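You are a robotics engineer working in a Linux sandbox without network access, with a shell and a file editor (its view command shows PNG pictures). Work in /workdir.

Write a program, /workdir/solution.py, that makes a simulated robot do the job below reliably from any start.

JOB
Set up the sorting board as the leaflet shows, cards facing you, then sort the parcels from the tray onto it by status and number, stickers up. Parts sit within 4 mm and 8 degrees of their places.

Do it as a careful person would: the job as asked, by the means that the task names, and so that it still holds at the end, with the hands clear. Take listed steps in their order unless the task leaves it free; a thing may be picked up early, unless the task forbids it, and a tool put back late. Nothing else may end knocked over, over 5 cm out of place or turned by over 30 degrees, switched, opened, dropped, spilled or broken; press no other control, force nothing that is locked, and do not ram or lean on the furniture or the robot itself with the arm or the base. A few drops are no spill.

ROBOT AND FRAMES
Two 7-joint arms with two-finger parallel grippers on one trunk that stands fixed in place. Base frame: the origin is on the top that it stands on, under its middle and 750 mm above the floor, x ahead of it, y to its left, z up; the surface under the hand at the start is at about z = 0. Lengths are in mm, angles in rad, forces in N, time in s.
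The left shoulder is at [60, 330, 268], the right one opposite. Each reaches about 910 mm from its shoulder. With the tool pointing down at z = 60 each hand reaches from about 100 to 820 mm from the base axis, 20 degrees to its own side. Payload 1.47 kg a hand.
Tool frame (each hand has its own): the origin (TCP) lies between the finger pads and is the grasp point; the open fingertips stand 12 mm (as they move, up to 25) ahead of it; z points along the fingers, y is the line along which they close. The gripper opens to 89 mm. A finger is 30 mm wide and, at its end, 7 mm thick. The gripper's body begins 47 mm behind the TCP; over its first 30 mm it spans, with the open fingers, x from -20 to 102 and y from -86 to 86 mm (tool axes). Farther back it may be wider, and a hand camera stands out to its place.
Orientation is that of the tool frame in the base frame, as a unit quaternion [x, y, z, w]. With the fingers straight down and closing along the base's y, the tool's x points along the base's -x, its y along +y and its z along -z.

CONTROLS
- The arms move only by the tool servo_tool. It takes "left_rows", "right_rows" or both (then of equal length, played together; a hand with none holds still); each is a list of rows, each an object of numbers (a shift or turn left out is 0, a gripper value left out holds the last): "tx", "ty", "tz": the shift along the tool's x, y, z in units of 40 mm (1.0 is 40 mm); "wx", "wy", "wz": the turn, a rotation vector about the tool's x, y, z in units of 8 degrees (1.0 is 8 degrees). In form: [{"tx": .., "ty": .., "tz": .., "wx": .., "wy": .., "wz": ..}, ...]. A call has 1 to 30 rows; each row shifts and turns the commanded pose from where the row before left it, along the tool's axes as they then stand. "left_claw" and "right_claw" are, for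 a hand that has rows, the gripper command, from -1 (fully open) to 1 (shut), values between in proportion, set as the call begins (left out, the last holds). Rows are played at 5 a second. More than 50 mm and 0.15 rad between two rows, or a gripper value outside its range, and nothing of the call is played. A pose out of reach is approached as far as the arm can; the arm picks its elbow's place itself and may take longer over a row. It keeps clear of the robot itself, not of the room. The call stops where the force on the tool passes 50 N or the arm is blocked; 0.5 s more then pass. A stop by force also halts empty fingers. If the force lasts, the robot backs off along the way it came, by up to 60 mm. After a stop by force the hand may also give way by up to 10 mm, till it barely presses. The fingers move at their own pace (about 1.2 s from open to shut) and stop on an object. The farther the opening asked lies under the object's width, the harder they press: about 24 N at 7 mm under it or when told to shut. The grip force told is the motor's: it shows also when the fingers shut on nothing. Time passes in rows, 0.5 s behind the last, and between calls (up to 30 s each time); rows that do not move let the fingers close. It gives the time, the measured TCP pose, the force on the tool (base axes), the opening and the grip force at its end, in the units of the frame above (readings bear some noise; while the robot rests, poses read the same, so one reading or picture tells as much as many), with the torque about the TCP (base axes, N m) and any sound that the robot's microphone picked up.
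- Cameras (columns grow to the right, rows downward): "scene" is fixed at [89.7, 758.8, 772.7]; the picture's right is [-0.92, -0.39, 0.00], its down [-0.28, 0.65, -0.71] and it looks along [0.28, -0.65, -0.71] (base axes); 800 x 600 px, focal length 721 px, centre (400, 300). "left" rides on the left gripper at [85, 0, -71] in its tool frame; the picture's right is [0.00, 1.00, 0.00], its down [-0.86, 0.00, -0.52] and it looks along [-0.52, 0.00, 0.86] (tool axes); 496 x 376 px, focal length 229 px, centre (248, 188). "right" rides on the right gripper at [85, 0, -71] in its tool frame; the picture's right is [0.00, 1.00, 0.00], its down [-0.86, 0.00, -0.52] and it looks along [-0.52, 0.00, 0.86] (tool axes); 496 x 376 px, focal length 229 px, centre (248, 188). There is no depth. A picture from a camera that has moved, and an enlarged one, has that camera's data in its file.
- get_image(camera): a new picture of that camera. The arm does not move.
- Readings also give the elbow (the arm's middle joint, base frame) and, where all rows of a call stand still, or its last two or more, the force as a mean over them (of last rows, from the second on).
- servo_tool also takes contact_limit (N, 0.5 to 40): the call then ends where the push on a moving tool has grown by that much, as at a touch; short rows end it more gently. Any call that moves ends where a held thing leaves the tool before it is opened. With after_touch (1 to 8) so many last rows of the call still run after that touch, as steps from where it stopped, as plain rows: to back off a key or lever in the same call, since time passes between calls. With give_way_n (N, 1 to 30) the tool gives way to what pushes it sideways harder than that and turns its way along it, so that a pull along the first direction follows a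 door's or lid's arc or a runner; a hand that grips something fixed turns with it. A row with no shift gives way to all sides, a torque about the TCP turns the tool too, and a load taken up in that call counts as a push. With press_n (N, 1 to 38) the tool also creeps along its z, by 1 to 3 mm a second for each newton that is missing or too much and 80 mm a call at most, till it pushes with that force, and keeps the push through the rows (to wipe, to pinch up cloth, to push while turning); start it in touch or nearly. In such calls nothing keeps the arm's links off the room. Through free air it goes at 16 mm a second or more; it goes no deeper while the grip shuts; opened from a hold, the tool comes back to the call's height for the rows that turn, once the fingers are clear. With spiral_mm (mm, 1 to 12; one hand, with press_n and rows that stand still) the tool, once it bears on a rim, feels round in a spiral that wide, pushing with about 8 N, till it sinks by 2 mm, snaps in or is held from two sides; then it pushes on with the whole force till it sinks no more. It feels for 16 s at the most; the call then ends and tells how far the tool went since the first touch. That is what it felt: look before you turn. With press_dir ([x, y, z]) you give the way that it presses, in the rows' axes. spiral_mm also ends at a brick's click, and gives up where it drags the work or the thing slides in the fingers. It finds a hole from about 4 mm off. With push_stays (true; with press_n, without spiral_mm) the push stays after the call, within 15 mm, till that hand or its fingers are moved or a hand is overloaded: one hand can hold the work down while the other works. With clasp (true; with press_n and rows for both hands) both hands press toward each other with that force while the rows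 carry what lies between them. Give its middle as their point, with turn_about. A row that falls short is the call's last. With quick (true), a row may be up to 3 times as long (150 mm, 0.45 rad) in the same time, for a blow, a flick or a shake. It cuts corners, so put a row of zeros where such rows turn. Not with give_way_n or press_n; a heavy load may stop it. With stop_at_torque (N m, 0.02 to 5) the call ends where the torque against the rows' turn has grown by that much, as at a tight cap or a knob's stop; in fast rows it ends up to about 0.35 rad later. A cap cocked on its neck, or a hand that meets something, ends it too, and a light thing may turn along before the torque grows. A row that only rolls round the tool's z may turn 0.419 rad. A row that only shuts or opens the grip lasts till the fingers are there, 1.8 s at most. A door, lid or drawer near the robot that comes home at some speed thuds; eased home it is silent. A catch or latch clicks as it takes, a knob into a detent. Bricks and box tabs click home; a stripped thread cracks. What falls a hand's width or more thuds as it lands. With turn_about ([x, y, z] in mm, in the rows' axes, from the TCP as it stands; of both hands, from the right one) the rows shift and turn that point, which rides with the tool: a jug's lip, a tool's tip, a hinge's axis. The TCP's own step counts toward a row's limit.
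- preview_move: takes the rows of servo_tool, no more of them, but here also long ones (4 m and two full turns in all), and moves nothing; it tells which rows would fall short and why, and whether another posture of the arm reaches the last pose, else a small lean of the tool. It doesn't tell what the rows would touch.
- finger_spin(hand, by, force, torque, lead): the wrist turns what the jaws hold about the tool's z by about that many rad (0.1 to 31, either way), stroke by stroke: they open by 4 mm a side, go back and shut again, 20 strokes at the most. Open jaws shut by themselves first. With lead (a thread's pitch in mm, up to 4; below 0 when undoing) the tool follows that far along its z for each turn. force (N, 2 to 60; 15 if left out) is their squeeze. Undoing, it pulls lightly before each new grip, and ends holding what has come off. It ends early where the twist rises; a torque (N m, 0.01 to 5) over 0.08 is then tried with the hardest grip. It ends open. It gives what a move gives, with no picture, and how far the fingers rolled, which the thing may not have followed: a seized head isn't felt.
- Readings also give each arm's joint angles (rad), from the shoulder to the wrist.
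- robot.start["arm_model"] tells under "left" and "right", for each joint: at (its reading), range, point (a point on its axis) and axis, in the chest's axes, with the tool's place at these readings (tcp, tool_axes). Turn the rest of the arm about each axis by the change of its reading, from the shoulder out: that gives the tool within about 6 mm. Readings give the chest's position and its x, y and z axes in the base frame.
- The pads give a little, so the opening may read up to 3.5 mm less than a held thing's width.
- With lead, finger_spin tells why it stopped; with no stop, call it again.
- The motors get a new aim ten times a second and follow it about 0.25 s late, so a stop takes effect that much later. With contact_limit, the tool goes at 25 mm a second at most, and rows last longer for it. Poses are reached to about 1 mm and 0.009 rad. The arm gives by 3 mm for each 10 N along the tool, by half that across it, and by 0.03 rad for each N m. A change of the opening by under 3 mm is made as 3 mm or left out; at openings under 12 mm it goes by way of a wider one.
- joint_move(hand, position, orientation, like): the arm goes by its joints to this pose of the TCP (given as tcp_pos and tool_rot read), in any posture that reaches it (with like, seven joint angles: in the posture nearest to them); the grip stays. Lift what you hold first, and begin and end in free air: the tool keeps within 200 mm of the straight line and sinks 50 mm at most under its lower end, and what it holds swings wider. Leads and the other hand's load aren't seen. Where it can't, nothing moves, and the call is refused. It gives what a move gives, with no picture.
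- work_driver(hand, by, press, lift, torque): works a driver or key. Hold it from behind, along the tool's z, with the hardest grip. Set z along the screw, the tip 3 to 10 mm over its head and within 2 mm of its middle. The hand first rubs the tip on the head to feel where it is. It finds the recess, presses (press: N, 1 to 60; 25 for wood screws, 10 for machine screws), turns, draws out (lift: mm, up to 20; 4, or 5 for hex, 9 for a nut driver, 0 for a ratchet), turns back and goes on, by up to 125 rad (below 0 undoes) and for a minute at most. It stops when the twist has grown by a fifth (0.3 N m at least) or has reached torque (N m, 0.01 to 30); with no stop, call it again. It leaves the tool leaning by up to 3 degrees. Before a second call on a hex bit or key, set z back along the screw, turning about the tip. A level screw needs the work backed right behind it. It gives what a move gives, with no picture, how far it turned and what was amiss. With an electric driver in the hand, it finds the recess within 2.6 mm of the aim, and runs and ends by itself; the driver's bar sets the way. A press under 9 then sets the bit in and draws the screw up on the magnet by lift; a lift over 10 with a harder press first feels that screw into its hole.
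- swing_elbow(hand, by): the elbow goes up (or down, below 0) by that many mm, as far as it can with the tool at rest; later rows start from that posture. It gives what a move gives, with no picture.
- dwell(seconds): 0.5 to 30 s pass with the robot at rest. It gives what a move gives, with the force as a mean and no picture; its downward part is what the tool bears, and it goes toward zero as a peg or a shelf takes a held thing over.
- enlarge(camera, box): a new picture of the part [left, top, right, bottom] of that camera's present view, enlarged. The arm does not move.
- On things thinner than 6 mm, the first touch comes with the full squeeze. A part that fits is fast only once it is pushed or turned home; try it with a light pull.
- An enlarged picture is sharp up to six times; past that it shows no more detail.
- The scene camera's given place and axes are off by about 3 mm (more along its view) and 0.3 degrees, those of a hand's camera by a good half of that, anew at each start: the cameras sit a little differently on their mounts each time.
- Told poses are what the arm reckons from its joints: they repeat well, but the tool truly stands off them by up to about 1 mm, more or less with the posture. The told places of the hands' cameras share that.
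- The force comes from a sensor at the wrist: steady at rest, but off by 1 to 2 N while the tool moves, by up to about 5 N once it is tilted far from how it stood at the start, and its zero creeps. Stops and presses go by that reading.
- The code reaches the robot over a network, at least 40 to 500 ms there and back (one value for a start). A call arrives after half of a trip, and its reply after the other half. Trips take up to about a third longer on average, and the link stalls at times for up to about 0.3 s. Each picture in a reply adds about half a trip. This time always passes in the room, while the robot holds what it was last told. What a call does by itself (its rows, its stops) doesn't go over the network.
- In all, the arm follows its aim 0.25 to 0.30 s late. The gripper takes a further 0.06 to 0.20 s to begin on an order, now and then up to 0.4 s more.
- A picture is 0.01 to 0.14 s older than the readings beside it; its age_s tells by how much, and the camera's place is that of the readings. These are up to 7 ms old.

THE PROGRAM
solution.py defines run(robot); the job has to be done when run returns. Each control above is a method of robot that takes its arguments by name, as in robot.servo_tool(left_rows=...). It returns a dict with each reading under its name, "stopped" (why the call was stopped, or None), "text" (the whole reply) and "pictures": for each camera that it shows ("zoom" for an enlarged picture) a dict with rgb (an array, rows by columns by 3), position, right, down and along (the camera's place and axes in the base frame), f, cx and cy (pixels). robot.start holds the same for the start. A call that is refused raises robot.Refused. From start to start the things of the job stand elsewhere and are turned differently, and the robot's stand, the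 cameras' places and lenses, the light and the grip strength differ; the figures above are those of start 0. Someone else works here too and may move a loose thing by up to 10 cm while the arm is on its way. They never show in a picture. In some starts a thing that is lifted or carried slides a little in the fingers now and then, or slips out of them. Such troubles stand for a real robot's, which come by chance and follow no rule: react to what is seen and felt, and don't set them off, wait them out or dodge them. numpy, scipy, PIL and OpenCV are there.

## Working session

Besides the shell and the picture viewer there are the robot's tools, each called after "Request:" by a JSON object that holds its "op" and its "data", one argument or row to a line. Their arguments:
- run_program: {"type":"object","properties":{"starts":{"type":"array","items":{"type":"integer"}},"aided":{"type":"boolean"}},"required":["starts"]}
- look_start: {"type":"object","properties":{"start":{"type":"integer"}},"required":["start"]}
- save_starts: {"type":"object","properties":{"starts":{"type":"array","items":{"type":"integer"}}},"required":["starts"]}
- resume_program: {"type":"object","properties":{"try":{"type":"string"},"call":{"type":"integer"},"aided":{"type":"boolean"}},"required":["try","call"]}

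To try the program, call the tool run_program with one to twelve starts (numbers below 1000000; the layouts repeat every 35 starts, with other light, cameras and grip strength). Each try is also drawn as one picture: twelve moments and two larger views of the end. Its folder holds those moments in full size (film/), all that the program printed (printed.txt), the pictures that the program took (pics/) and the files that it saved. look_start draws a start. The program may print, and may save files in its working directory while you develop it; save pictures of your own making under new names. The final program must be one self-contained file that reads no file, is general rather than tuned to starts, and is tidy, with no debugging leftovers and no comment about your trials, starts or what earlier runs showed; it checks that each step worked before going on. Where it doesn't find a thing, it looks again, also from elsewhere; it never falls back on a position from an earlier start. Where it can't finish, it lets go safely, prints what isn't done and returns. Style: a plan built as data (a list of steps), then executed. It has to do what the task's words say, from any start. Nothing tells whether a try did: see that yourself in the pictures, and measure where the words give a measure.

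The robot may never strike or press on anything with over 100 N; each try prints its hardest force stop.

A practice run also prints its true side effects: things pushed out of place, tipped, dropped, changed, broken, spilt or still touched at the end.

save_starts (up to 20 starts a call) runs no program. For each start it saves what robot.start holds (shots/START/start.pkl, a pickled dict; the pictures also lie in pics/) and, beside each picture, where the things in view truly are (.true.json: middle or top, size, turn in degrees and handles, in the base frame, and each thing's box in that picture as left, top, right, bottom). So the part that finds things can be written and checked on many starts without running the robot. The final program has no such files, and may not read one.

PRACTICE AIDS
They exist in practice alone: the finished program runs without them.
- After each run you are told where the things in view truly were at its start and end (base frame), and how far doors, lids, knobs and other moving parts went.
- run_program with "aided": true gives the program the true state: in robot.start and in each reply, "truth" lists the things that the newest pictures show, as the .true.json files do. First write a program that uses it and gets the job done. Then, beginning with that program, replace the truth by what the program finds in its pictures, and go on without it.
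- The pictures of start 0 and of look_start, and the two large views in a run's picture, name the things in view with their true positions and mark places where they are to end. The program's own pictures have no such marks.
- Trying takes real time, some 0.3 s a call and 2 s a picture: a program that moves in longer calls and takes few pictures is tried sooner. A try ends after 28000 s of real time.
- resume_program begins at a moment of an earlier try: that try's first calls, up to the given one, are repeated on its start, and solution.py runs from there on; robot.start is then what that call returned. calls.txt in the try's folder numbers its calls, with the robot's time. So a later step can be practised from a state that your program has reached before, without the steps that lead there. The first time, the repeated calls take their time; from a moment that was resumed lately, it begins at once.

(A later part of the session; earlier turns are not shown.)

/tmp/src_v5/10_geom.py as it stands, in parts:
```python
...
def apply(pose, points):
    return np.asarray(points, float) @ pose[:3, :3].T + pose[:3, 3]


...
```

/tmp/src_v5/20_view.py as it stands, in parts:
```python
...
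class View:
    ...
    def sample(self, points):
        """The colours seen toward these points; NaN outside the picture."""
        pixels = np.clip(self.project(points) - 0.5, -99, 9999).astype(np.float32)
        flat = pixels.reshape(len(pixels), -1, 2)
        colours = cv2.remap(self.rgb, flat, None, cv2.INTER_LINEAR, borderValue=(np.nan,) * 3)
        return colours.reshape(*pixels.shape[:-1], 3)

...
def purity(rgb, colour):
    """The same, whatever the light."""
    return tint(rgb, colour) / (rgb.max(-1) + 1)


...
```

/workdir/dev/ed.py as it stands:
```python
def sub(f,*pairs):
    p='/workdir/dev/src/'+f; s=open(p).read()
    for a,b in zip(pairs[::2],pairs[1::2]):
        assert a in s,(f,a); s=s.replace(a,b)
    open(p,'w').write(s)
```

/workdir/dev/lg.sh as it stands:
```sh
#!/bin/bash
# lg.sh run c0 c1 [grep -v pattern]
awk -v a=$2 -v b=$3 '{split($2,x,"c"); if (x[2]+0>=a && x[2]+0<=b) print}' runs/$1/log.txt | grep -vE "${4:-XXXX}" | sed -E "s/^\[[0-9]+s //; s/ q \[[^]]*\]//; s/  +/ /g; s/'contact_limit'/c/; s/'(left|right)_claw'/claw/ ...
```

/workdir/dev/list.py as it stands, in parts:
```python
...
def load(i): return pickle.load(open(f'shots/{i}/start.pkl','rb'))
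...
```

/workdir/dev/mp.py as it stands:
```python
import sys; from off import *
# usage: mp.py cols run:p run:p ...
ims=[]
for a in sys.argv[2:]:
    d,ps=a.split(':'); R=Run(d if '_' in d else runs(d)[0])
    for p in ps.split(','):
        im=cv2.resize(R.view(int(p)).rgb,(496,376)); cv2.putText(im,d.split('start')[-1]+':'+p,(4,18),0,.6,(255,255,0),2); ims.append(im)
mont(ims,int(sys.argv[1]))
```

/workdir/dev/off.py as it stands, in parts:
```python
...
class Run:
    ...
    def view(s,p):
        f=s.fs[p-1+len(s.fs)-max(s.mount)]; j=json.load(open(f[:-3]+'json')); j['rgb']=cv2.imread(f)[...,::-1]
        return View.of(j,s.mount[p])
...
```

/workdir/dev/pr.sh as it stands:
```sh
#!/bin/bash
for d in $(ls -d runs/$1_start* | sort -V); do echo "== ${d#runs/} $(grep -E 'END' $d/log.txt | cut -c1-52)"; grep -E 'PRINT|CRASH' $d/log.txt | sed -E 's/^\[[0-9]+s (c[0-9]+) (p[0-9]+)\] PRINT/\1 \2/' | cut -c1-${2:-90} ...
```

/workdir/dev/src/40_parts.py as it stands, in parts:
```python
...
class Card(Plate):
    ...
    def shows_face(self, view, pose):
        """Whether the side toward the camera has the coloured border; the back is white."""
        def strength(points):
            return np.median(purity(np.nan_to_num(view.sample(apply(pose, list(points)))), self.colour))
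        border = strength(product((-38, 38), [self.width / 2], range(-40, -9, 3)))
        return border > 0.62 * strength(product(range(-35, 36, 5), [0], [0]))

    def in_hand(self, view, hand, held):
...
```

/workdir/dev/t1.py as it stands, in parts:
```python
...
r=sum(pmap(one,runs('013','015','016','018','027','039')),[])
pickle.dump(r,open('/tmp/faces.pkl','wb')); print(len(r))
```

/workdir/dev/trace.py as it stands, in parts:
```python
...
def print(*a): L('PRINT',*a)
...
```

View /workdir/dev/a.png

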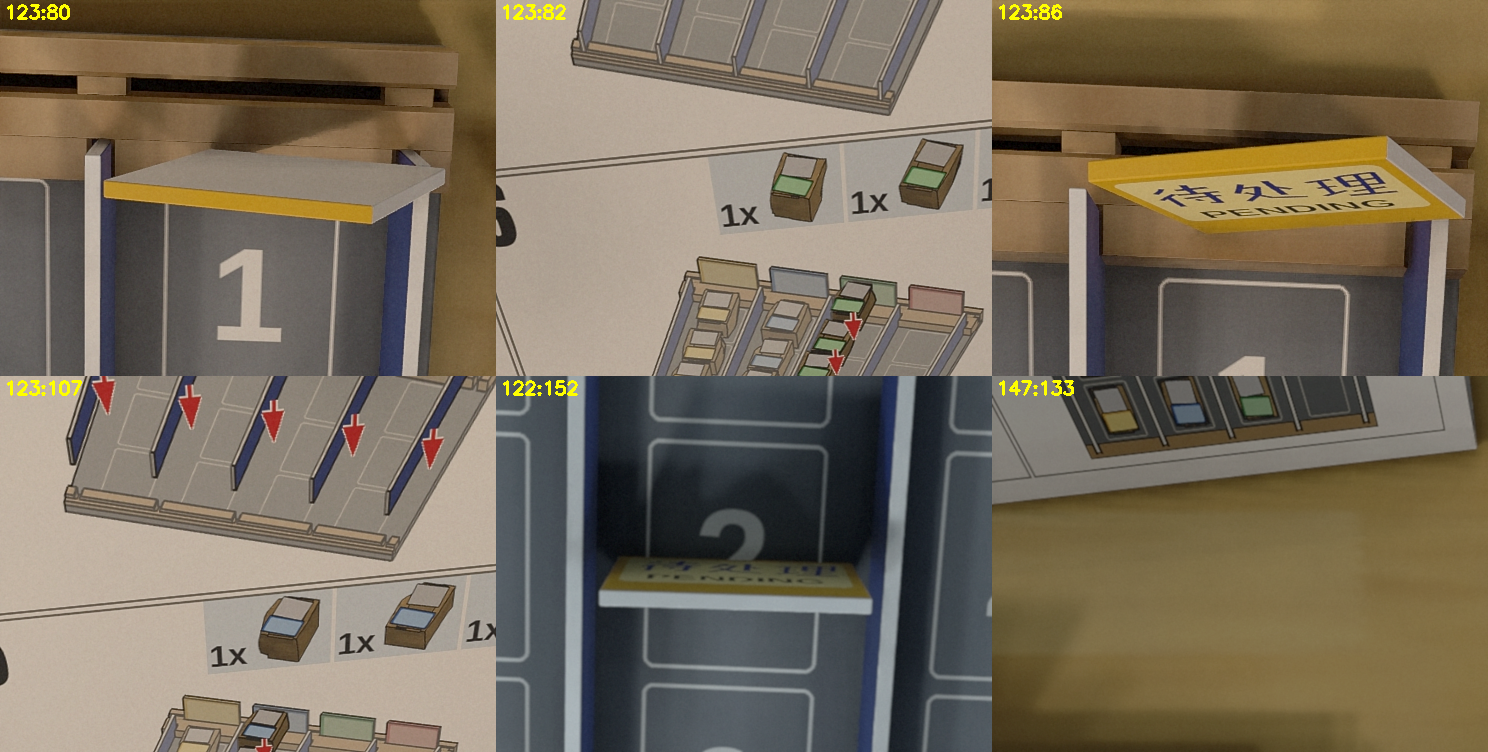

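```bash
cd /workdir/dev; cat ed.py; python3 - <<'E'
import pickle,numpy as np
r=pickle.load(open('/tmp/faces.pkl','rb'))
for col in ('yellow','blue','green','red'):
    a=np.array([x[3:] for x in r if x[2]==col and x[4]>30 and not x[0].startswith('027_start123')])
    print(col,np.histogram(np.clip(a[:,3]+a[:,5],0,1.59),np.arange(0,1.61,.1))[0])
from ed import sub
sub('40_parts.py','''        """Whether the side toward the camera has the coloured border; the back is white."""
        def strength(points):
            return np.median(purity(np.nan_to_num(view.sample(apply(pose, list(points)))), self.colour))
        border = strength(product((-38, 38), [self.width / 2], range(-40, -9, 3)))
        return border > 0.62 * strength(product(range(-35, 36, 5), [0], [0]))
''','''        """Whether the side toward the camera has the coloured border and the tinted panel; the back is white."""
        def strength(xs, y, zs):
            return np.median(purity(np.nan_to_num(view.sample(apply(pose, list(product(xs, [y], zs))))), self.colour))
        border, panel = (strength(xs, self.width / 2, range(-38, -9, 2)) for xs in ((-38, 38), range(-30, 31)))
        return border + panel > 0.55 * strength(range(-35, 36, 5), 0, [0])
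''')
E
cd ..; dev/mk.sh dev/trace.py
```

```text
def sub(f,*pairs):
    p='/workdir/dev/src/'+f; s=open(p).read()
    for a,b in zip(pairs[::2],pairs[1::2]):
        assert a in s,(f,a); s=s.replace(a,b)
    open(p,'w').write(s)
yellow [  0   1   1   0   0   0   0   0   0   2   1   0   0   0  22 189]
blue [ 8  0  0  0  0  0  0  0  0  1  0  3 39 82 73  2]
green [  2   0   0   0   0   0   0   0   0   0   0   0   1  29 111  59]
red [  7   0   0   0   0   2   2   2   3   4   3   0   1  15 141  38]
1396 solution.py
```

Request:
{"op": "run_program", "data": {
  "starts": [202,204,182,189,199,181,186,170,171,172,173,174]
}}

```text
start 202: the program ran to its end; ended at 1011 s after 702 calls; force stops 0; side effects: none; picture: runs/041_start202/film.png
truly, at the start (base frame, mm): sorting board middle [324.0, 55.0, 16.0], turned -91.0 degrees; short divider middle [292.0, -209.0, 31.0], turned -89.0 degrees; short divider middle [292.0, -243.0, 31.0], turned -89.0 degrees; short divider middle [293.0, -277.0, 31.0], turned -89.0 degrees; short divider middle [293.0, -311.0, 31.0], turned -89.0 degrees; short divider middle [294.0, -345.0, 31.0], turned -89.0 degrees; lane card middle [498.0, -317.0, 43.0], turned -89.0 degrees; lane card middle [459.0, -230.0, 43.0], turned -89.0 degrees; lane card middle [497.0, -229.0, 43.0], turned -89.0 degrees; lane card middle [460.0, -318.0, 43.0], turned -89.0 degrees; small parcel middle [411.0, 343.0, 25.0], turned -91.0 degrees; small parcel middle [199.0, 499.0, 22.0], turned -86.0 degrees; small parcel middle [199.0, 343.0, 28.0], turned -91.0 degrees; small parcel middle [411.0, 421.0, 25.0], turned -94.0 degrees; small parcel middle [411.0, 577.0, 21.0], turned -93.0 degrees; small parcel middle [305.0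, 499.0, 27.0], turned -88.0 degrees
truly, at the end (base frame, mm): sorting board middle [324.0, 55.0, 16.0], turned -91.0 degrees; short divider middle [316.0, 256.0, 37.0], turned -91.0 degrees; short divider middle [314.0, 156.0, 37.0], turned -91.0 degrees; short divider middle [312.0, 56.0, 37.0], turned -91.0 degrees; short divider middle [310.0, -45.0, 37.0], turned -91.0 degrees; short divider middle [308.0, -145.0, 37.0], turned -91.0 degrees; lane card middle [471.0, 201.0, 49.0], turned -91.0 degrees; lane card middle [470.0, 104.0, 49.0], turned -91.0 degrees; lane card middle [468.0, 2.0, 49.0], turned -91.0 degrees; lane card middle [467.0, -98.0, 49.0], turned -91.0 degrees; small parcel middle [401.0, 204.0, 35.0], turned -91.0 degrees; small parcel middle [316.0, 206.0, 32.0], turned -91.0 degrees; small parcel middle [232.0, 208.0, 38.0], turned -91.0 degrees; small parcel middle [398.0, 105.0, 35.0], turned -91.0 degrees; small parcel middle [314.0, 106.0, 31.0], turned -91.0 degrees; small parcel middle [230.0, 107.0, 37.0], turned -91.0 degrees

start 204: the program ran to its end; ended at 1057 s after 721 calls; force stops 0; side effects: none; picture: runs/041_start204/film.png
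truly, at the start (base frame, mm): sorting board middle [298.0, 4.0, 16.0], turned -87.0 degrees; short divider middle [298.0, -268.0, 31.0], turned -91.0 degrees; short divider middle [297.0, -302.0, 31.0], turned -91.0 degrees; short divider middle [296.0, -336.0, 31.0], turned -91.0 degrees; short divider middle [296.0, -370.0, 31.0], turned -91.0 degrees; short divider middle [295.0, -404.0, 31.0], turned -91.0 degrees; lane card middle [501.0, -383.0, 43.0], turned -91.0 degrees; lane card middle [464.0, -295.0, 43.0], turned -91.0 degrees; lane card middle [502.0, -295.0, 43.0], turned -91.0 degrees; lane card middle [463.0, -383.0, 43.0], turned -91.0 degrees; small parcel middle [411.0, 293.0, 25.0], turned -91.0 degrees; small parcel middle [199.0, 449.0, 22.0], turned -86.0 degrees; small parcel middle [199.0, 293.0, 28.0], turned -91.0 degrees; small parcel middle [411.0, 371.0, 25.0], turned -94.0 degrees; small parcel middle [411.0, 527.0, 21.0], turned -93.0 degrees; small parcel middle [305.0, 449.0, 27.0], turned -88.0 degrees
truly, at the end (base frame, mm): sorting board middle [298.0, 4.0, 16.0], turned -87.0 degrees; short divider middle [273.0, 203.0, 37.0], turned -87.0 degrees; short divider middle [279.0, 102.0, 37.0], turned -87.0 degrees; short divider middle [285.0, 3.0, 37.0], turned -87.0 degrees; short divider middle [290.0, -97.0, 37.0], turned -87.0 degrees; short divider middle [297.0, -197.0, 37.0], turned -87.0 degrees; lane card middle [435.0, 162.0, 49.0], turned -87.0 degrees; lane card middle [440.0, 62.0, 49.0], turned -86.0 degrees; lane card middle [446.0, -38.0, 49.0], turned -87.0 degrees; lane card middle [451.0, -138.0, 49.0], turned -87.0 degrees; small parcel middle [361.0, 158.0, 35.0], turned -87.0 degrees; small parcel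 middle [278.0, 152.0, 32.0], turned -88.0 degrees; small parcel middle [194.0, 148.0, 38.0], turned -87.0 degrees; small parcel middle [368.0, 57.0, 35.0], turned -85.0 degrees; small parcel middle [283.0, 54.0, 31.0], turned -86.0 degrees; small parcel middle [199.0, 48.0, 37.0], turned -87.0 degrees

start 182: the program ran to its end; ended at 1136 s after 756 calls; force stops 0; side effects: none; picture: runs/041_start182/film.png
truly, at the start (base frame, mm): sorting board middle [336.0, -187.0, 16.0], turned -90.0 degrees; short divider middle [264.0, -475.0, 31.0], turned -87.0 degrees; short divider middle [266.0, -509.0, 31.0], turned -87.0 degrees; short divider middle [268.0, -543.0, 31.0], turned -87.0 degrees; short divider middle [270.0, -577.0, 31.0], turned -87.0 degrees; short divider middle [272.0, -611.0, 31.0], turned -87.0 degrees; lane card middle [475.0, -574.0, 43.0], turned -87.0 degrees; lane card middle [432.0, -489.0, 43.0], turned -87.0 degrees; lane card middle [470.0, -486.0, 43.0], turned -87.0 degrees; lane card middle [437.0, -577.0, 43.0], turned -87.0 degrees; small parcel middle [461.0, 93.0, 25.0], turned -91.0 degrees; small parcel middle [249.0, 249.0, 22.0], turned -86.0 degrees; small parcel middle [249.0, 93.0, 28.0], turned -91.0 degrees; small parcel middle [461.0, 171.0, 25.0], turned -94.0 degrees; small parcel middle [461.0, 327.0, 21.0], turned -93.0 degrees; small parcel middle [355.0, 249.0, 27.0], turned -88.0 degrees
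truly, at the end (base frame, mm): sorting board middle [336.0, -187.0, 16.0], turned -90.0 degrees; short divider middle [324.0, 13.0, 37.0], turned -90.0 degrees; short divider middle [323.0, -87.0, 37.0], turned -90.0 degrees; short divider middle [323.0, -187.0, 37.0], turned -90.0 degrees; short divider middle [323.0, -287.0, 37.0], turned -90.0 degrees; short divider middle [323.0, -388.0, 37.0], turned -90.0 degrees; lane card middle [481.0, -37.0, 49.0], turned -90.0 degrees; lane card middle [481.0, -138.0, 49.0], turned -90.0 degrees; lane card middle [481.0, -238.0, 49.0], turned -90.0 degrees; lane card middle [481.0, -338.0, 49.0], turned -90.0 degrees; small parcel middle [409.0, -39.0, 35.0], turned -90.0 degrees; small parcel middle [325.0, -38.0, 32.0], turned -90.0 degrees; small parcel middle [241.0, -37.0, 38.0], turned -90.0 degrees; small parcel middle [408.0, -138.0, 35.0], turned -90.0 degrees; small parcel middle [324.0, -139.0, 31.0], turned -89.0 degrees; small parcel middle [241.0, -138.0, 37.0], turned -89.0 degrees

start 189: the program ran to its end; ended at 1074 s after 786 calls; force stops 0; side effects: none; picture: runs/041_start189/film.png
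truly, at the start (base frame, mm): sorting board middle [326.0, -186.0, 16.0], turned -91.0 degrees; short divider middle [282.0, -456.0, 31.0], turned -91.0 degrees; short divider middle [281.0, -490.0, 31.0], turned -91.0 degrees; short divider middle [281.0, -524.0, 31.0], turned -91.0 degrees; short divider middle [280.0, -558.0, 31.0], turned -91.0 degrees; short divider middle [280.0, -592.0, 31.0], turned -91.0 degrees; lane card middle [485.0, -570.0, 43.0], turned -91.0 degrees; lane card middle [448.0, -482.0, 43.0], turned -91.0 degrees; lane card middle [486.0, -482.0, 43.0], turned -91.0 degrees; lane card middle [447.0, -570.0, 43.0], turned -91.0 degrees; small parcel middle [461.0, 93.0, 25.0], turned -91.0 degrees; small parcel middle [564.0, 221.0, 21.0], turned -151.0 degrees; small parcel middle [461.0, 327.0, 21.0], turned -93.0 degrees; small parcel middle [355.0, 249.0, 27.0], turned -88.0 degrees; small parcel middle [355.0, 171.0, 24.0], turned -91.0 degrees; small parcel middle [355.0, 327.0, 20.0], turned -93.0 degrees
truly, at the end (base frame, mm): sorting board middle [326.0, -186.0, 16.0], turned -91.0 degrees; short divider middle [317.0, 14.0, 37.0], turned -91.0 degrees; short divider middle [315.0, -87.0, 37.0], turned -91.0 degrees; short divider middle [312.0, -186.0, 37.0], turned -91.0 degrees; short divider middle [309.0, -286.0, 37.0], turned -91.0 degrees; short divider middle [309.0, -385.0, 37.0], turned -91.0 degrees; lane card middle [474.0, -40.0, 49.0], turned -91.0 degrees; lane card middle [472.0, -140.0, 49.0], turned -91.0 degrees; lane card middle [470.0, -239.0, 49.0], turned -91.0 degrees; lane card middle [467.0, -340.0, 49.0], turned -92.0 degrees; small parcel middle [401.0, -38.0, 35.0], turned -91.0 degrees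; small parcel middle [317.0, -36.0, 32.0], turned -92.0 degrees; small parcel middle [233.0, -34.0, 38.0], turned -92.0 degrees; small parcel middle [399.0, -137.0, 35.0], turned -88.0 degrees; small parcel middle [315.0, -136.0, 31.0], turned -90.0 degrees; small parcel middle [231.0, -134.0, 37.0], turned -89.0 degrees

start 199: the program ran to its end; ended at 948 s after 699 calls; force stops 0; side effects: none; picture: runs/041_start199/film.png
truly, at the start (base frame, mm): sorting board middle [335.0, -194.0, 16.0], turned -92.0 degrees; short divider middle [271.0, -475.0, 31.0], turned -85.0 degrees; short divider middle [274.0, -508.0, 31.0], turned -85.0 degrees; short divider middle [277.0, -542.0, 31.0], turned -85.0 degrees; short divider middle [280.0, -576.0, 31.0], turned -85.0 degrees; short divider middle [283.0, -610.0, 31.0], turned -85.0 degrees; lane card middle [485.0, -568.0, 43.0], turned -85.0 degrees; lane card middle [439.0, -484.0, 43.0], turned -85.0 degrees; lane card middle [477.0, -481.0, 43.0], turned -85.0 degrees; lane card middle [447.0, -572.0, 43.0], turned -85.0 degrees; small parcel middle [461.0, 93.0, 25.0], turned -91.0 degrees; small parcel middle [249.0, 93.0, 28.0], turned -91.0 degrees; small parcel middle [461.0, 171.0, 25.0], turned -94.0 degrees; small parcel middle [461.0, 327.0, 21.0], turned -93.0 degrees; small parcel middle [355.0, 249.0, 27.0], turned -88.0 degrees; small parcel middle [355.0, 171.0, 24.0], turned -91.0 degrees
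truly, at the end (base frame, mm): sorting board middle [335.0, -194.0, 16.0], turned -92.0 degrees; short divider middle [327.0, 6.0, 37.0], turned -92.0 degrees; short divider middle [326.0, -95.0, 37.0], turned -92.0 degrees; short divider middle [323.0, -194.0, 37.0], turned -92.0 degrees; short divider middle [319.0, -294.0, 37.0], turned -92.0 degrees; short divider middle [316.0, -394.0, 37.0], turned -92.0 degrees; lane card middle [485.0, -49.0, 49.0], turned -92.0 degrees; lane card middle [481.0, -151.0, 49.0], turned -91.0 degrees; lane card middle [479.0, -249.0, 49.0], turned -92.0 degrees; lane card middle [475.0, -348.0, 49.0], turned -92.0 degrees; small parcel middle [411.0, -46.0, 35.0], turned -92.0 degrees; small parcel middle [328.0, -44.0, 32.0], turned -92.0 degrees; small parcel middle [244.0, -42.0, 38.0], turned -92.0 degrees; small parcel middle [408.0, -146.0, 35.0], turned -92.0 degrees; small parcel middle [324.0, -144.0, 31.0], turned -92.0 degrees; small parcel middle [241.0, -141.0, 37.0], turned -92.0 degrees

start 181: the program ran to its end; ended at 1108 s after 779 calls; force stops 0; side effects: none; picture: runs/041_start181/film.png
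truly, at the start (base frame, mm): sorting board middle [310.0, 28.0, 16.0], turned 1.0 degrees; short divider middle [329.0, -276.0, 31.0], turned -85.0 degrees; short divider middle [332.0, -310.0, 31.0], turned -85.0 degrees; short divider middle [334.0, -344.0, 31.0], turned -85.0 degrees; short divider middle [337.0, -377.0, 31.0], turned -85.0 degrees; short divider middle [340.0, -411.0, 31.0], turned -85.0 degrees; lane card middle [542.0, -371.0, 43.0], turned -85.0 degrees; lane card middle [497.0, -287.0, 43.0], turned -85.0 degrees; lane card middle [535.0, -284.0, 43.0], turned -85.0 degrees; lane card middle [504.0, -374.0, 43.0], turned -85.0 degrees; small parcel middle [461.0, 293.0, 25.0], turned -91.0 degrees; small parcel middle [249.0, 449.0, 22.0], turned -86.0 degrees; small parcel middle [249.0, 293.0, 28.0], turned -91.0 degrees; small parcel middle [656.0, 406.0, 21.0], turned -22.0 degrees; small parcel middle [461.0, 527.0, 21.0], turned -93.0 degrees; small parcel middle [355.0, 449.0, 27.0], turned -88.0 degrees
truly, at the end (base frame, mm): sorting board middle [310.0, 28.0, 16.0], turned 1.0 degrees; short divider middle [110.0, 15.0, 37.0], turned 1.0 degrees; short divider middle [210.0, 15.0, 37.0], turned 0.0 degrees; short divider middle [309.0, 16.0, 37.0], turned 0.0 degrees; short divider middle [409.0, 17.0, 37.0], turned 0.0 degrees; short divider middle [510.0, 18.0, 37.0], turned 1.0 degrees; lane card middle [159.0, 172.0, 49.0], turned 1.0 degrees; lane card middle [258.0, 172.0, 49.0], turned 1.0 degrees; lane card middle [360.0, 174.0, 49.0], turned 0.0 degrees; lane card middle [458.0, 175.0, 49.0], turned 1.0 degrees; small parcel middle [161.0, 99.0, 35.0], turned 1.0 degrees; small parcel middle [161.0, 12.0, 32.0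], turned 1.0 degrees; small parcel middle [161.0, -68.0, 38.0], turned 1.0 degrees; small parcel middle [261.0, 99.0, 35.0], turned 0.0 degrees; small parcel middle [262.0, 16.0, 31.0], turned 0.0 degrees; small parcel middle [262.0, -69.0, 37.0], turned 1.0 degrees

start 186: the program ran to its end; ended at 1181 s after 790 calls; force stops 0; side effects: none; picture: runs/041_start186/film.png
truly, at the start (base frame, mm): sorting board middle [285.0, -5.0, 16.0], turned 2.0 degrees; short divider middle [320.0, -268.0, 31.0], turned -85.0 degrees; short divider middle [323.0, -302.0, 31.0], turned -85.0 degrees; short divider middle [326.0, -336.0, 31.0], turned -85.0 degrees; short divider middle [328.0, -370.0, 31.0], turned -85.0 degrees; short divider middle [331.0, -403.0, 31.0], turned -85.0 degrees; lane card middle [533.0, -363.0, 43.0], turned -85.0 degrees; lane card middle [488.0, -278.0, 43.0], turned -85.0 degrees; lane card middle [526.0, -275.0, 43.0], turned -85.0 degrees; lane card middle [496.0, -366.0, 43.0], turned -85.0 degrees; small parcel middle [461.0, 293.0, 25.0], turned -91.0 degrees; small parcel middle [249.0, 449.0, 22.0], turned -86.0 degrees; small parcel middle [249.0, 293.0, 28.0], turned -91.0 degrees; small parcel middle [461.0, 371.0, 25.0], turned -94.0 degrees; small parcel middle [461.0, 527.0, 21.0], turned -93.0 degrees; small parcel middle [355.0, 449.0, 27.0], turned -88.0 degrees
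truly, at the end (base frame, mm): sorting board middle [285.0, -5.0, 16.0], turned 2.0 degrees; short divider middle [85.0, -25.0, 37.0], turned 3.0 degrees; short divider middle [185.0, -21.0, 37.0], turned 2.0 degrees; short divider middle [285.0, -19.0, 37.0], turned 2.0 degrees; short divider middle [385.0, -14.0, 37.0], turned 2.0 degrees; short divider middle [485.0, -8.0, 37.0], turned 2.0 degrees; lane card middle [129.0, 134.0, 49.0], turned 3.0 degrees; lane card middle [229.0, 138.0, 49.0], turned 2.0 degrees; lane card middle [327.0, 143.0, 49.0], turned 2.0 degrees; lane card middle [430.0, 147.0, 49.0], turned 2.0 degrees; small parcel middle [134.0, 62.0, 35.0], turned 2.0 degrees; small parcel middle [137.0, -24.0, 32.0], turned 1.0 degrees; small parcel middle [138.0, -105.0, 38.0], turned 2.0 degrees; small parcel middle [233.0, 66.0, 35.0], turned 3.0 degrees; small parcel middle [236.0, -19.0, 31.0], turned 2.0 degrees; small parcel middle [240.0, -104.0, 37.0], turned 3.0 degrees

start 170: the program ran to its end; ended at 1031 s after 763 calls; force stops 0; side effects: none; picture: runs/041_start170/film.png
truly, at the start (base frame, mm): sorting board middle [364.0, -94.0, 16.0], turned -88.0 degrees; short divider middle [298.0, -366.0, 31.0], turned -87.0 degrees; short divider middle [300.0, -400.0, 31.0], turned -87.0 degrees; short divider middle [302.0, -434.0, 31.0], turned -87.0 degrees; short divider middle [304.0, -468.0, 31.0], turned -87.0 degrees; short divider middle [306.0, -502.0, 31.0], turned -87.0 degrees; lane card middle [509.0, -466.0, 43.0], turned -87.0 degrees; lane card middle [466.0, -381.0, 43.0], turned -87.0 degrees; lane card middle [504.0, -379.0, 43.0], turned -87.0 degrees; lane card middle [471.0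, -469.0, 43.0], turned -87.0 degrees; small parcel middle [461.0, 193.0, 25.0], turned -91.0 degrees; small parcel middle [249.0, 349.0, 22.0], turned -86.0 degrees; small parcel middle [249.0, 193.0, 28.0], turned -91.0 degrees; small parcel middle [461.0, 271.0, 25.0], turned -94.0 degrees; small parcel middle [461.0, 427.0, 21.0], turned -93.0 degrees; small parcel middle [355.0, 349.0, 27.0], turned -88.0 degrees
truly, at the end (base frame, mm): sorting board middle [364.0, -94.0, 16.0], turned -88.0 degrees; short divider middle [345.0, 106.0, 37.0], turned -88.0 degrees; short divider middle [349.0, 6.0, 37.0], turned -88.0 degrees; short divider middle [351.0, -95.0, 37.0], turned -88.0 degrees; short divider middle [354.0, -194.0, 37.0], turned -88.0 degrees; short divider middle [357.0, -294.0, 37.0], turned -88.0 degrees; lane card middle [505.0, 61.0, 49.0], turned -88.0 degrees; lane card middle [508.0, -40.0, 49.0], turned -89.0 degrees; lane card middle [511.0, -140.0, 49.0], turned -88.0 degrees; lane card middle [513.0, -240.0, 49.0], turned -88.0 degrees; small parcel middle [433.0, 58.0, 35.0], turned -88.0 degrees; small parcel middle [349.0, 55.0, 32.0], turned -89.0 degrees; small parcel middle [265.0, 52.0, 38.0], turned -89.0 degrees; small parcel middle [435.0, -43.0, 35.0], turned -89.0 degrees; small parcel middle [351.0, -45.0, 31.0], turned -88.0 degrees; small parcel middle [267.0, -48.0, 37.0], turned -89.0 degrees

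start 171: the program ran to its end; ended at 1004 s after 731 calls; force stops 0; side effects: none; picture: runs/041_start171/film.png
truly, at the start (base frame, mm): sorting board middle [348.0, 2.0, 16.0], turned -87.0 degrees; short divider middle [329.0, -276.0, 31.0], turned -86.0 degrees; short divider middle [332.0, -310.0, 31.0], turned -86.0 degrees; short divider middle [334.0, -344.0, 31.0], turned -86.0 degrees; short divider middle [336.0, -378.0, 31.0], turned -86.0 degrees; short divider middle [339.0, -412.0, 31.0], turned -86.0 degrees; lane card middle [542.0, -374.0, 43.0], turned -86.0 degrees; lane card middle [498.0, -288.0, 43.0], turned -86.0 degrees; lane card middle [536.0, -286.0, 43.0], turned -86.0 degrees; lane card middle [504.0, -376.0, 43.0], turned -86.0 degrees; small parcel middle [461.0, 293.0, 25.0], turned -91.0 degrees; small parcel middle [249.0, 449.0, 22.0], turned -86.0 degrees; small parcel middle [249.0, 293.0, 28.0], turned -91.0 degrees; small parcel middle [461.0, 371.0, 25.0], turned -94.0 degrees; small parcel middle [461.0, 527.0, 21.0], turned -93.0 degrees; small parcel middle [355.0, 449.0, 27.0], turned -88.0 degrees
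truly, at the end (base frame, mm): sorting board middle [348.0, 2.0, 16.0], turned -87.0 degrees; short divider middle [326.0, 201.0, 37.0], turned -88.0 degrees; short divider middle [331.0, 101.0, 37.0], turned -88.0 degrees; short divider middle [336.0, 1.0, 37.0], turned -88.0 degrees; short divider middle [340.0, -99.0, 37.0], turned -87.0 degrees; short divider middle [345.0, -198.0, 37.0], turned -88.0 degrees; lane card middle [486.0, 158.0, 49.0], turned -88.0 degrees; lane card middle [491.0, 59.0, 49.0], turned -87.0 degrees; lane card middle [495.0, -42.0, 49.0], turned -87.0 degrees; lane card middle [500.0, -142.0, 49.0], turned -88.0 degrees; small parcel middle [414.0, 154.0, 35.0], turned -87.0 degrees; small parcel middle [330.0, 150.0, 32.0], turned -87.0 degrees; small parcel middle [246.0, 147.0, 38.0], turned -88.0 degrees; small parcel middle [419.0, 54.0, 35.0], turned -87.0 degrees; small parcel middle [335.0, 51.0, 31.0], turned -87.0 degrees; small parcel middle [251.0, 47.0, 37.0], turned -87.0 degrees

start 172: the program ran to its end; ended at 1294 s after 833 calls; force stops 0; side effects: none; picture: runs/041_start172/film.png
truly, at the start (base frame, mm): sorting board middle [346.0, -99.0, 16.0], turned -92.0 degrees; short divider middle [345.0, -364.0, 31.0], turned -92.0 degrees; short divider middle [343.0, -398.0, 31.0], turned -92.0 degrees; short divider middle [342.0, -432.0, 31.0], turned -92.0 degrees; short divider middle [340.0, -466.0, 31.0], turned -92.0 degrees; short divider middle [339.0, -500.0, 31.0], turned -92.0 degrees; lane card middle [545.0, -484.0, 43.0], turned -92.0 degrees; lane card middle [511.0, -395.0, 43.0], turned -92.0 degrees; lane card middle [549.0, -397.0, 43.0], turned -92.0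 degrees; lane card middle [507.0, -483.0, 43.0], turned -92.0 degrees; small parcel middle [461.0, 193.0, 25.0], turned -91.0 degrees; small parcel middle [249.0, 349.0, 22.0], turned -86.0 degrees; small parcel middle [249.0, 193.0, 28.0], turned -91.0 degrees; small parcel middle [461.0, 271.0, 25.0], turned -94.0 degrees; small parcel middle [461.0, 427.0, 21.0], turned -93.0 degrees; small parcel middle [355.0, 349.0, 27.0], turned -88.0 degrees
truly, at the end (base frame, mm): sorting board middle [346.0, -99.0, 16.0], turned -92.0 degrees; short divider middle [341.0, 102.0, 37.0], turned -92.0 degrees; short divider middle [336.0, 2.0, 37.0], turned -92.0 degrees; short divider middle [334.0, -98.0, 37.0], turned -92.0 degrees; short divider middle [329.0, -198.0, 37.0], turned -92.0 degrees; short divider middle [326.0, -298.0, 37.0], turned -92.0 degrees; lane card middle [497.0, 45.0, 49.0], turned -92.0 degrees; lane card middle [493.0, -54.0, 49.0], turned -92.0 degrees; lane card middle [490.0, -155.0, 49.0], turned -92.0 degrees; lane card middle [484.0, -255.0, 49.0], turned -92.0 degrees; small parcel middle [425.0, 48.0, 35.0], turned -92.0 degrees; small parcel middle [265.0, 227.0, 67.0], turned -86.0 degrees; small parcel middle [250.0, 192.0, 28.0], turned -91.0 degrees; small parcel middle [461.0, 271.0, 25.0], turned -94.0 degrees; small parcel middle [461.0, 427.0, 21.0], turned -93.0 degrees; small parcel middle [355.0, 349.0, 27.0], turned -88.0 degrees

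start 173: the program ran to its end; ended at 1121 s after 684 calls; force stops 0; side effects: none; picture: runs/041_start173/film.png
truly, at the start (base frame, mm): sorting board middle [353.0, 2.0, 16.0], turned -92.0 degrees; short divider middle [329.0, -278.0, 31.0], turned -86.0 degrees; short divider middle [331.0, -312.0, 31.0], turned -86.0 degrees; short divider middle [334.0, -346.0, 31.0], turned -86.0 degrees; short divider middle [336.0, -380.0, 31.0], turned -86.0 degrees; short divider middle [338.0, -414.0, 31.0], turned -86.0 degrees; lane card middle [541.0, -375.0, 43.0], turned -86.0 degrees; lane card middle [497.0, -290.0, 43.0], turned -86.0 degrees; lane card middle [535.0, -287.0, 43.0], turned -86.0 degrees; lane card middle [503.0, -378.0, 43.0], turned -86.0 degrees; small parcel middle [461.0, 293.0, 25.0], turned -91.0 degrees; small parcel middle [249.0, 449.0, 22.0], turned -86.0 degrees; small parcel middle [249.0, 293.0, 28.0], turned -91.0 degrees; small parcel middle [461.0, 371.0, 25.0], turned -94.0 degrees; small parcel middle [461.0, 527.0, 21.0], turned -93.0 degrees; small parcel middle [355.0, 449.0, 27.0], turned -88.0 degrees
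truly, at the end (base frame, mm): sorting board middle [353.0, 2.0, 16.0], turned -92.0 degrees; short divider middle [345.0, 102.0, 37.0], turned -93.0 degrees; short divider middle [341.0, 2.0, 37.0], turned -92.0 degrees; short divider middle [336.0, -98.0, 37.0], turned -92.0 degrees; short divider middle [333.0, -198.0, 37.0], turned -92.0 degrees; lane card middle [492.0, -154.0, 49.0], turned -92.0 degrees; small parcel middle [432.0, 148.0, 35.0], turned -92.0 degrees; small parcel middle [428.0, 48.0, 35.0], turned -90.0 degrees; small parcel middle [343.0, 53.0, 31.0], turned -92.0 degrees; small parcel middle [259.0, 56.0, 37.0], turned -91.0 degrees; small parcel middle [424.0, -51.0, 34.0], turned -93.0 degrees; small parcel middle [340.0, -47.0, 30.0], turned -91.0 degrees; small parcel middle [254.0, -44.0, 36.0], turned -89.0 degrees; small parcel middle [419.0, -151.0, 33.0], turned -93.0 degrees; small parcel middle [336.0, -147.0, 30.0], turned -91.0 degrees; divider stand middle [372.0, -343.0, 11.0], turned -86.0 degrees

start 174: the program ran to its end; ended at 975 s after 742 calls; force stops 0; side effects: none; picture: runs/041_start174/film.png
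truly, at the start (base frame, mm): sorting board middle [354.0, -39.0, 16.0], turned -88.0 degrees; short divider middle [298.0, -318.0, 31.0], turned -89.0 degrees; short divider middle [299.0, -352.0, 31.0], turned -89.0 degrees; short divider middle [300.0, -386.0, 31.0], turned -89.0 degrees; short divider middle [301.0, -420.0, 31.0], turned -89.0 degrees; short divider middle [302.0, -454.0, 31.0], turned -89.0 degrees; lane card middle [506.0, -425.0, 43.0], turned -89.0 degrees; lane card middle [466.0, -338.0, 43.0], turned -89.0 degrees; lane card middle [504.0, -337.0, 43.0], turned -89.0 degrees; lane card middle [468.0, -426.0, 43.0], turned -89.0 degrees; small parcel middle [461.0, 243.0, 25.0], turned -91.0 degrees; small parcel middle [249.0, 399.0, 22.0], turned -86.0 degrees; small parcel middle [249.0, 243.0, 28.0], turned -91.0 degrees; small parcel middle [461.0, 321.0, 25.0], turned -94.0 degrees; small parcel middle [461.0, 477.0, 21.0], turned -93.0 degrees; small parcel middle [355.0, 399.0, 27.0], turned -88.0 degrees
truly, at the end (base frame, mm): sorting board middle [354.0, -40.0, 16.0], turned -88.0 degrees; short divider middle [334.0, 159.0, 37.0], turned -88.0 degrees; short divider middle [337.0, 59.0, 37.0], turned -88.0 degrees; short divider middle [340.0, -41.0, 37.0], turned -88.0 degrees; short divider middle [344.0, -141.0, 37.0], turned -88.0 degrees; short divider middle [348.0, -240.0, 37.0], turned -88.0 degrees; lane card middle [493.0, 116.0, 49.0], turned -88.0 degrees; lane card middle [497.0, 15.0, 49.0], turned -88.0 degrees; lane card middle [500.0, -85.0, 49.0], turned -88.0 degrees; lane card middle [503.0, -184.0, 49.0], turned -88.0 degrees; small parcel middle [420.0, 112.0, 35.0], turned -88.0 degrees; small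 parcel middle [336.0, 110.0, 32.0], turned -89.0 degrees; small parcel middle [253.0, 107.0, 38.0], turned -88.0 degrees; small parcel middle [424.0, 13.0, 35.0], turned -87.0 degrees; small parcel middle [340.0, 10.0, 31.0], turned -88.0 degrees; small parcel middle [256.0, 7.0, 37.0], turned -87.0 degrees
```

```bash
cd /workdir; dev/pr.sh 041 130
```

```text
== 041_start170 [1031s c763 p283] END real 1547.82 cpu 91.90 09:59:3
c64 p20 divider 1: stopped in row 11 (right hand): the held thing left the tool; the commanded pose is now the measured one
c149 p47 divider 3: stopped in row 12 (right hand): the held thing left the tool; the commanded pose is now the measured one
c763 p283 Done.
== 041_start171 [1004s c731 p276] END real 1570.11 cpu 98.54 09:59:0
c369 p123 yellow parcel 3: the fingers missed the yellow parcel 3
c397 p132 yellow parcel 3: the fingers met something
c731 p276 Done.
== 041_start172 [1294s c833 p370] END real 1772.15 cpu 101.10 09:59:
c169 p46 divider 2: it doesn't sit in its place
c494 p155 yellow parcel 2: stopped in row 10 (left hand): the held thing left the tool; the commanded pose is now the measured one
c545 p188 yellow parcel 2: no yellow parcel 2 is to be seen
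c574 p205 yellow parcel 2: the yellow parcel 2 isn't where it was
c625 p238 yellow parcel 2: no yellow parcel 2 is to be seen
c676 p271 yellow parcel 2: no yellow parcel 2 is to be seen
c727 p304 yellow parcel 2: no yellow parcel 2 is to be seen
c778 p337 yellow parcel 2: no yellow parcel 2 is to be seen
c829 p370 yellow parcel 2: no yellow parcel 2 is to be seen
c833 p370 Not done: yellow parcel 2, yellow parcel 3, blue parcel 1, blue parcel 2, blue parcel 3, green parcel 1, green parcel 2,
== 041_start173 [1121s c684 p260] END real 1619.64 cpu 90.82 09:59:0
c684 p260 Done.
== 041_start174 [975s c742 p278] END real 1528.39 cpu 93.20 09:59:07
c168 p54 divider 4: it doesn't sit in its place
c742 p278 Done.
== 041_start181 [1108s c779 p300] END real 1645.46 cpu 95.85 09:59:3
c353 p120 yellow parcel 2: the fingers missed the yellow parcel 2
c372 p127 yellow parcel 2: the fingers missed the yellow parcel 2
c452 p158 blue parcel 1: the blue parcel 1 isn't where it was
c609 p210 green parcel 3: the fingers missed the green parcel 3
c779 p300 Done.
== 041_start182 [1136s c756 p295] END real 1586.84 cpu 96.92 10:00:1
c66 p20 divider 1: stopped in row 5 (right hand): the held thing left the tool; the commanded pose is now the measured one
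c582 p205 green parcel 3: the green parcel 3 isn't where it was
c756 p295 Done.
== 041_start186 [1181s c788 p296] END real 1752.33 cpu 100.50 09:59:
c316 p105 red card: stopped in row 5 (right hand): the held thing left the tool; the commanded pose is now the measured one
c404 p136 yellow parcel 2: the fingers missed the yellow parcel 2
c423 p143 yellow parcel 2: the fingers missed the yellow parcel 2
c788 p296 Done.
== 041_start189 [1074s c786 p279] END real 1622.39 cpu 93.89 10:00:1
c786 p279 Done.
== 041_start199 [948s c699 p262] END real 1480.34 cpu 91.08 10:00:07
c699 p262 Done.
== 041_start202 [1011s c702 p269] END real 1526.43 cpu 91.76 10:00:1
c447 p151 blue parcel 3: the blue parcel 3 isn't where it was
c702 p269 Done.
== 041_start204 [1057s c721 p274] END real 1553.74 cpu 91.42 09:59:3
c530 p177 green parcel 3: the green parcel 3 isn't where it was
c576 p193 red parcel 1: stopped in row 6 (left hand): the held thing left the tool; the commanded pose is now the measured one
c721 p274 Done.
```

```bash
cd /workdir; cat dev/sh.sh; dev/sh.sh 041_start172 484 500 | cut -c1-200; dev/sh.sh 041_start172 560 580 | cut -c1-200; cd dev; python3 mp.py 3 041_start172:154,155,159,160,204,205
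```

```text
#!/bin/bash
W=230 /workdir/dev/lg.sh $1 $2 $3 "${4:-TRUTH|XXXX}" | sed -E 's/ F \[[^]]*\]//; s/hand out of reach, approached as far as the arm can: row [0-9]+//; s/(choose_grip|pick|lower|fit|in_hand)([^<]*) <.*->/\1\2 ->/; s/ board <.*//' | cut -c1-${W:-140}
c484 p154] . s l 9 <245.3 347.8 135.3 5.7 7.3 0> w 88.80 0
c485 p154] . s l 2 <247.6 349.8 93.4 5.7 7 -0.5> w 88.80 0
c486 p155] bfit -> <230 347.5 40 5.6 0 -0.1> [10 10 5 5] [10 10 5 5]
c486 p155] fit -> (<282.3 352.7 40 7.1 0 -0.1>, ([15 0 0 0]))
c487 p155] . s l 1 {claw: -0.44} <247.5 349.8 93.3 5.6 6.9 -0.5> w 64.00 0
c488 p155] . s l 2 <248.8 349.5 73.2 5.6 7.2 0.4> w 64.00 0
c489 p155] . s l 9 {c: 6} <249.3 349.4 34.9 5.6 6.5 0> w 64.00 0
c490 p155] . s l 1 {claw: 1} <249.4 349.4 35.2 5.6 6.5 0> w 52.80 27
c490 p155] pick yellow parcel 2 -> <249.2 349.4 40 5.6 0 0>
c491 p155] . s l 6 <250 349.8 137.2 5.6 6.5 0> w 52.80 28
c492 p155] . s l 17 <271.2 172.4 136.9 0.7 6.8 0> w 0.00 1 stopped in row 10 (left hand): the held thing left the tool; the commanded pose i
c493 p155] . s l 1 {claw: 0.82} <271.3 172.5 137 0.8 6.9 -0.1> w 8.00 0
c494 p155] . s l 1 {claw: -1} <271.3 172.5 136.9 0.8 6.9 -0.1> w 88.80 0
c494 p155] PRINT yellow parcel 2: stopped in row 10 (left hand): the held thing left the tool; the commanded pose is now the measured one
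c494 p155] >> put yellow parcel 2
c495 p155] . s l 2 <270.8 172.7 220.8 0.8 6.7 -0.1> w 88.80 0
c496 p155] . j l 0 <292 51.5 300.7 -0.2 -24.1 0.1> w 88.80 0
c498 p157] bfit -> <346.8 -98.7 -0.6 -2.3 0 0> [32 28 35 33] [37 34 70 69]
c499 p158] bfit -> <321.5 52.4 51.3 -2.3 0 0> [0 0 0 0] [0 0 0 0]
c499 p158] inspect yellow parcel 2 False
c500 p158] . j l 0 <347.7 172.4 388.3 0.1 -16.2 -0.1> w 88.80 0
c560 p197] . j l 0 <498.9 224.5 388.7 0 -15.7 0> w 88.80 0
c563 p199] . j l 0 <497.9 62.8 388.9 0 -16 0.1> w 88.80 0
c566 p201] . j l 0 <347.6 383.4 387.6 0.2 -16 0> w 88.80 0
c569 p204] bfit -> <243.4 237 70.7 -11.6 35.4 6.4> [10 10 5 5] [10 10 5 5]
c569 p204] find yellow parcel 2 -> (yellow parcel 2, <258.9 233.9 59.5 -11.6 35.4 6.4>)
c569 p204] choose_grip yellow parcel 2 -> (0.85, left, <0 0 -8 0 0 0>, 0)
c570 p204] . s l 11 <287.3 222 135.6 -11.8 35.4 6.5> w 88.80 0
c571 p204] . s l 2 <286.6 222.3 101.6 -11.4 35.5 6.1> w 88.80 0
c572 p205] bfit -> <243.4 237 70.7 -11.6 35.4 6.4> [0 0 0 0] [0 0 0 0]
c573 p205] . s l 2 <286.3 222 135.6 -11.5 35.3 6> w 88.80 0
c574 p205] . s l 1 {claw: -1} <286.4 222 135.3 -11.4 35.5 6.1> w 88.80 0
c574 p205] PRINT yellow parcel 2: the yellow parcel 2 isn't where it was
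c574 p205] >> put yellow parcel 2
c575 p205] . s l 2 <286.5 222 220.2 -11.5 35.1 6> w 88.80 0
c576 p205] . j l 0 <290.3 52.9 301.1 0 -24.1 -0.1> w 88.80 0
c578 p207] bfit -> <346.7 -98.9 -0.7 -2.3 0 0> [31 28 36 33] [34 33 71 69]
c579 p208] bfit -> <321.4 52.3 51.3 -2.3 0 0> [0 0 0 0] [0 0 0 0]
c579 p208] inspect yellow parcel 2 False
c580 p208] . j l 0 <347.7 234.3 388.5 0.4 -16 0> w 88.80 0
```

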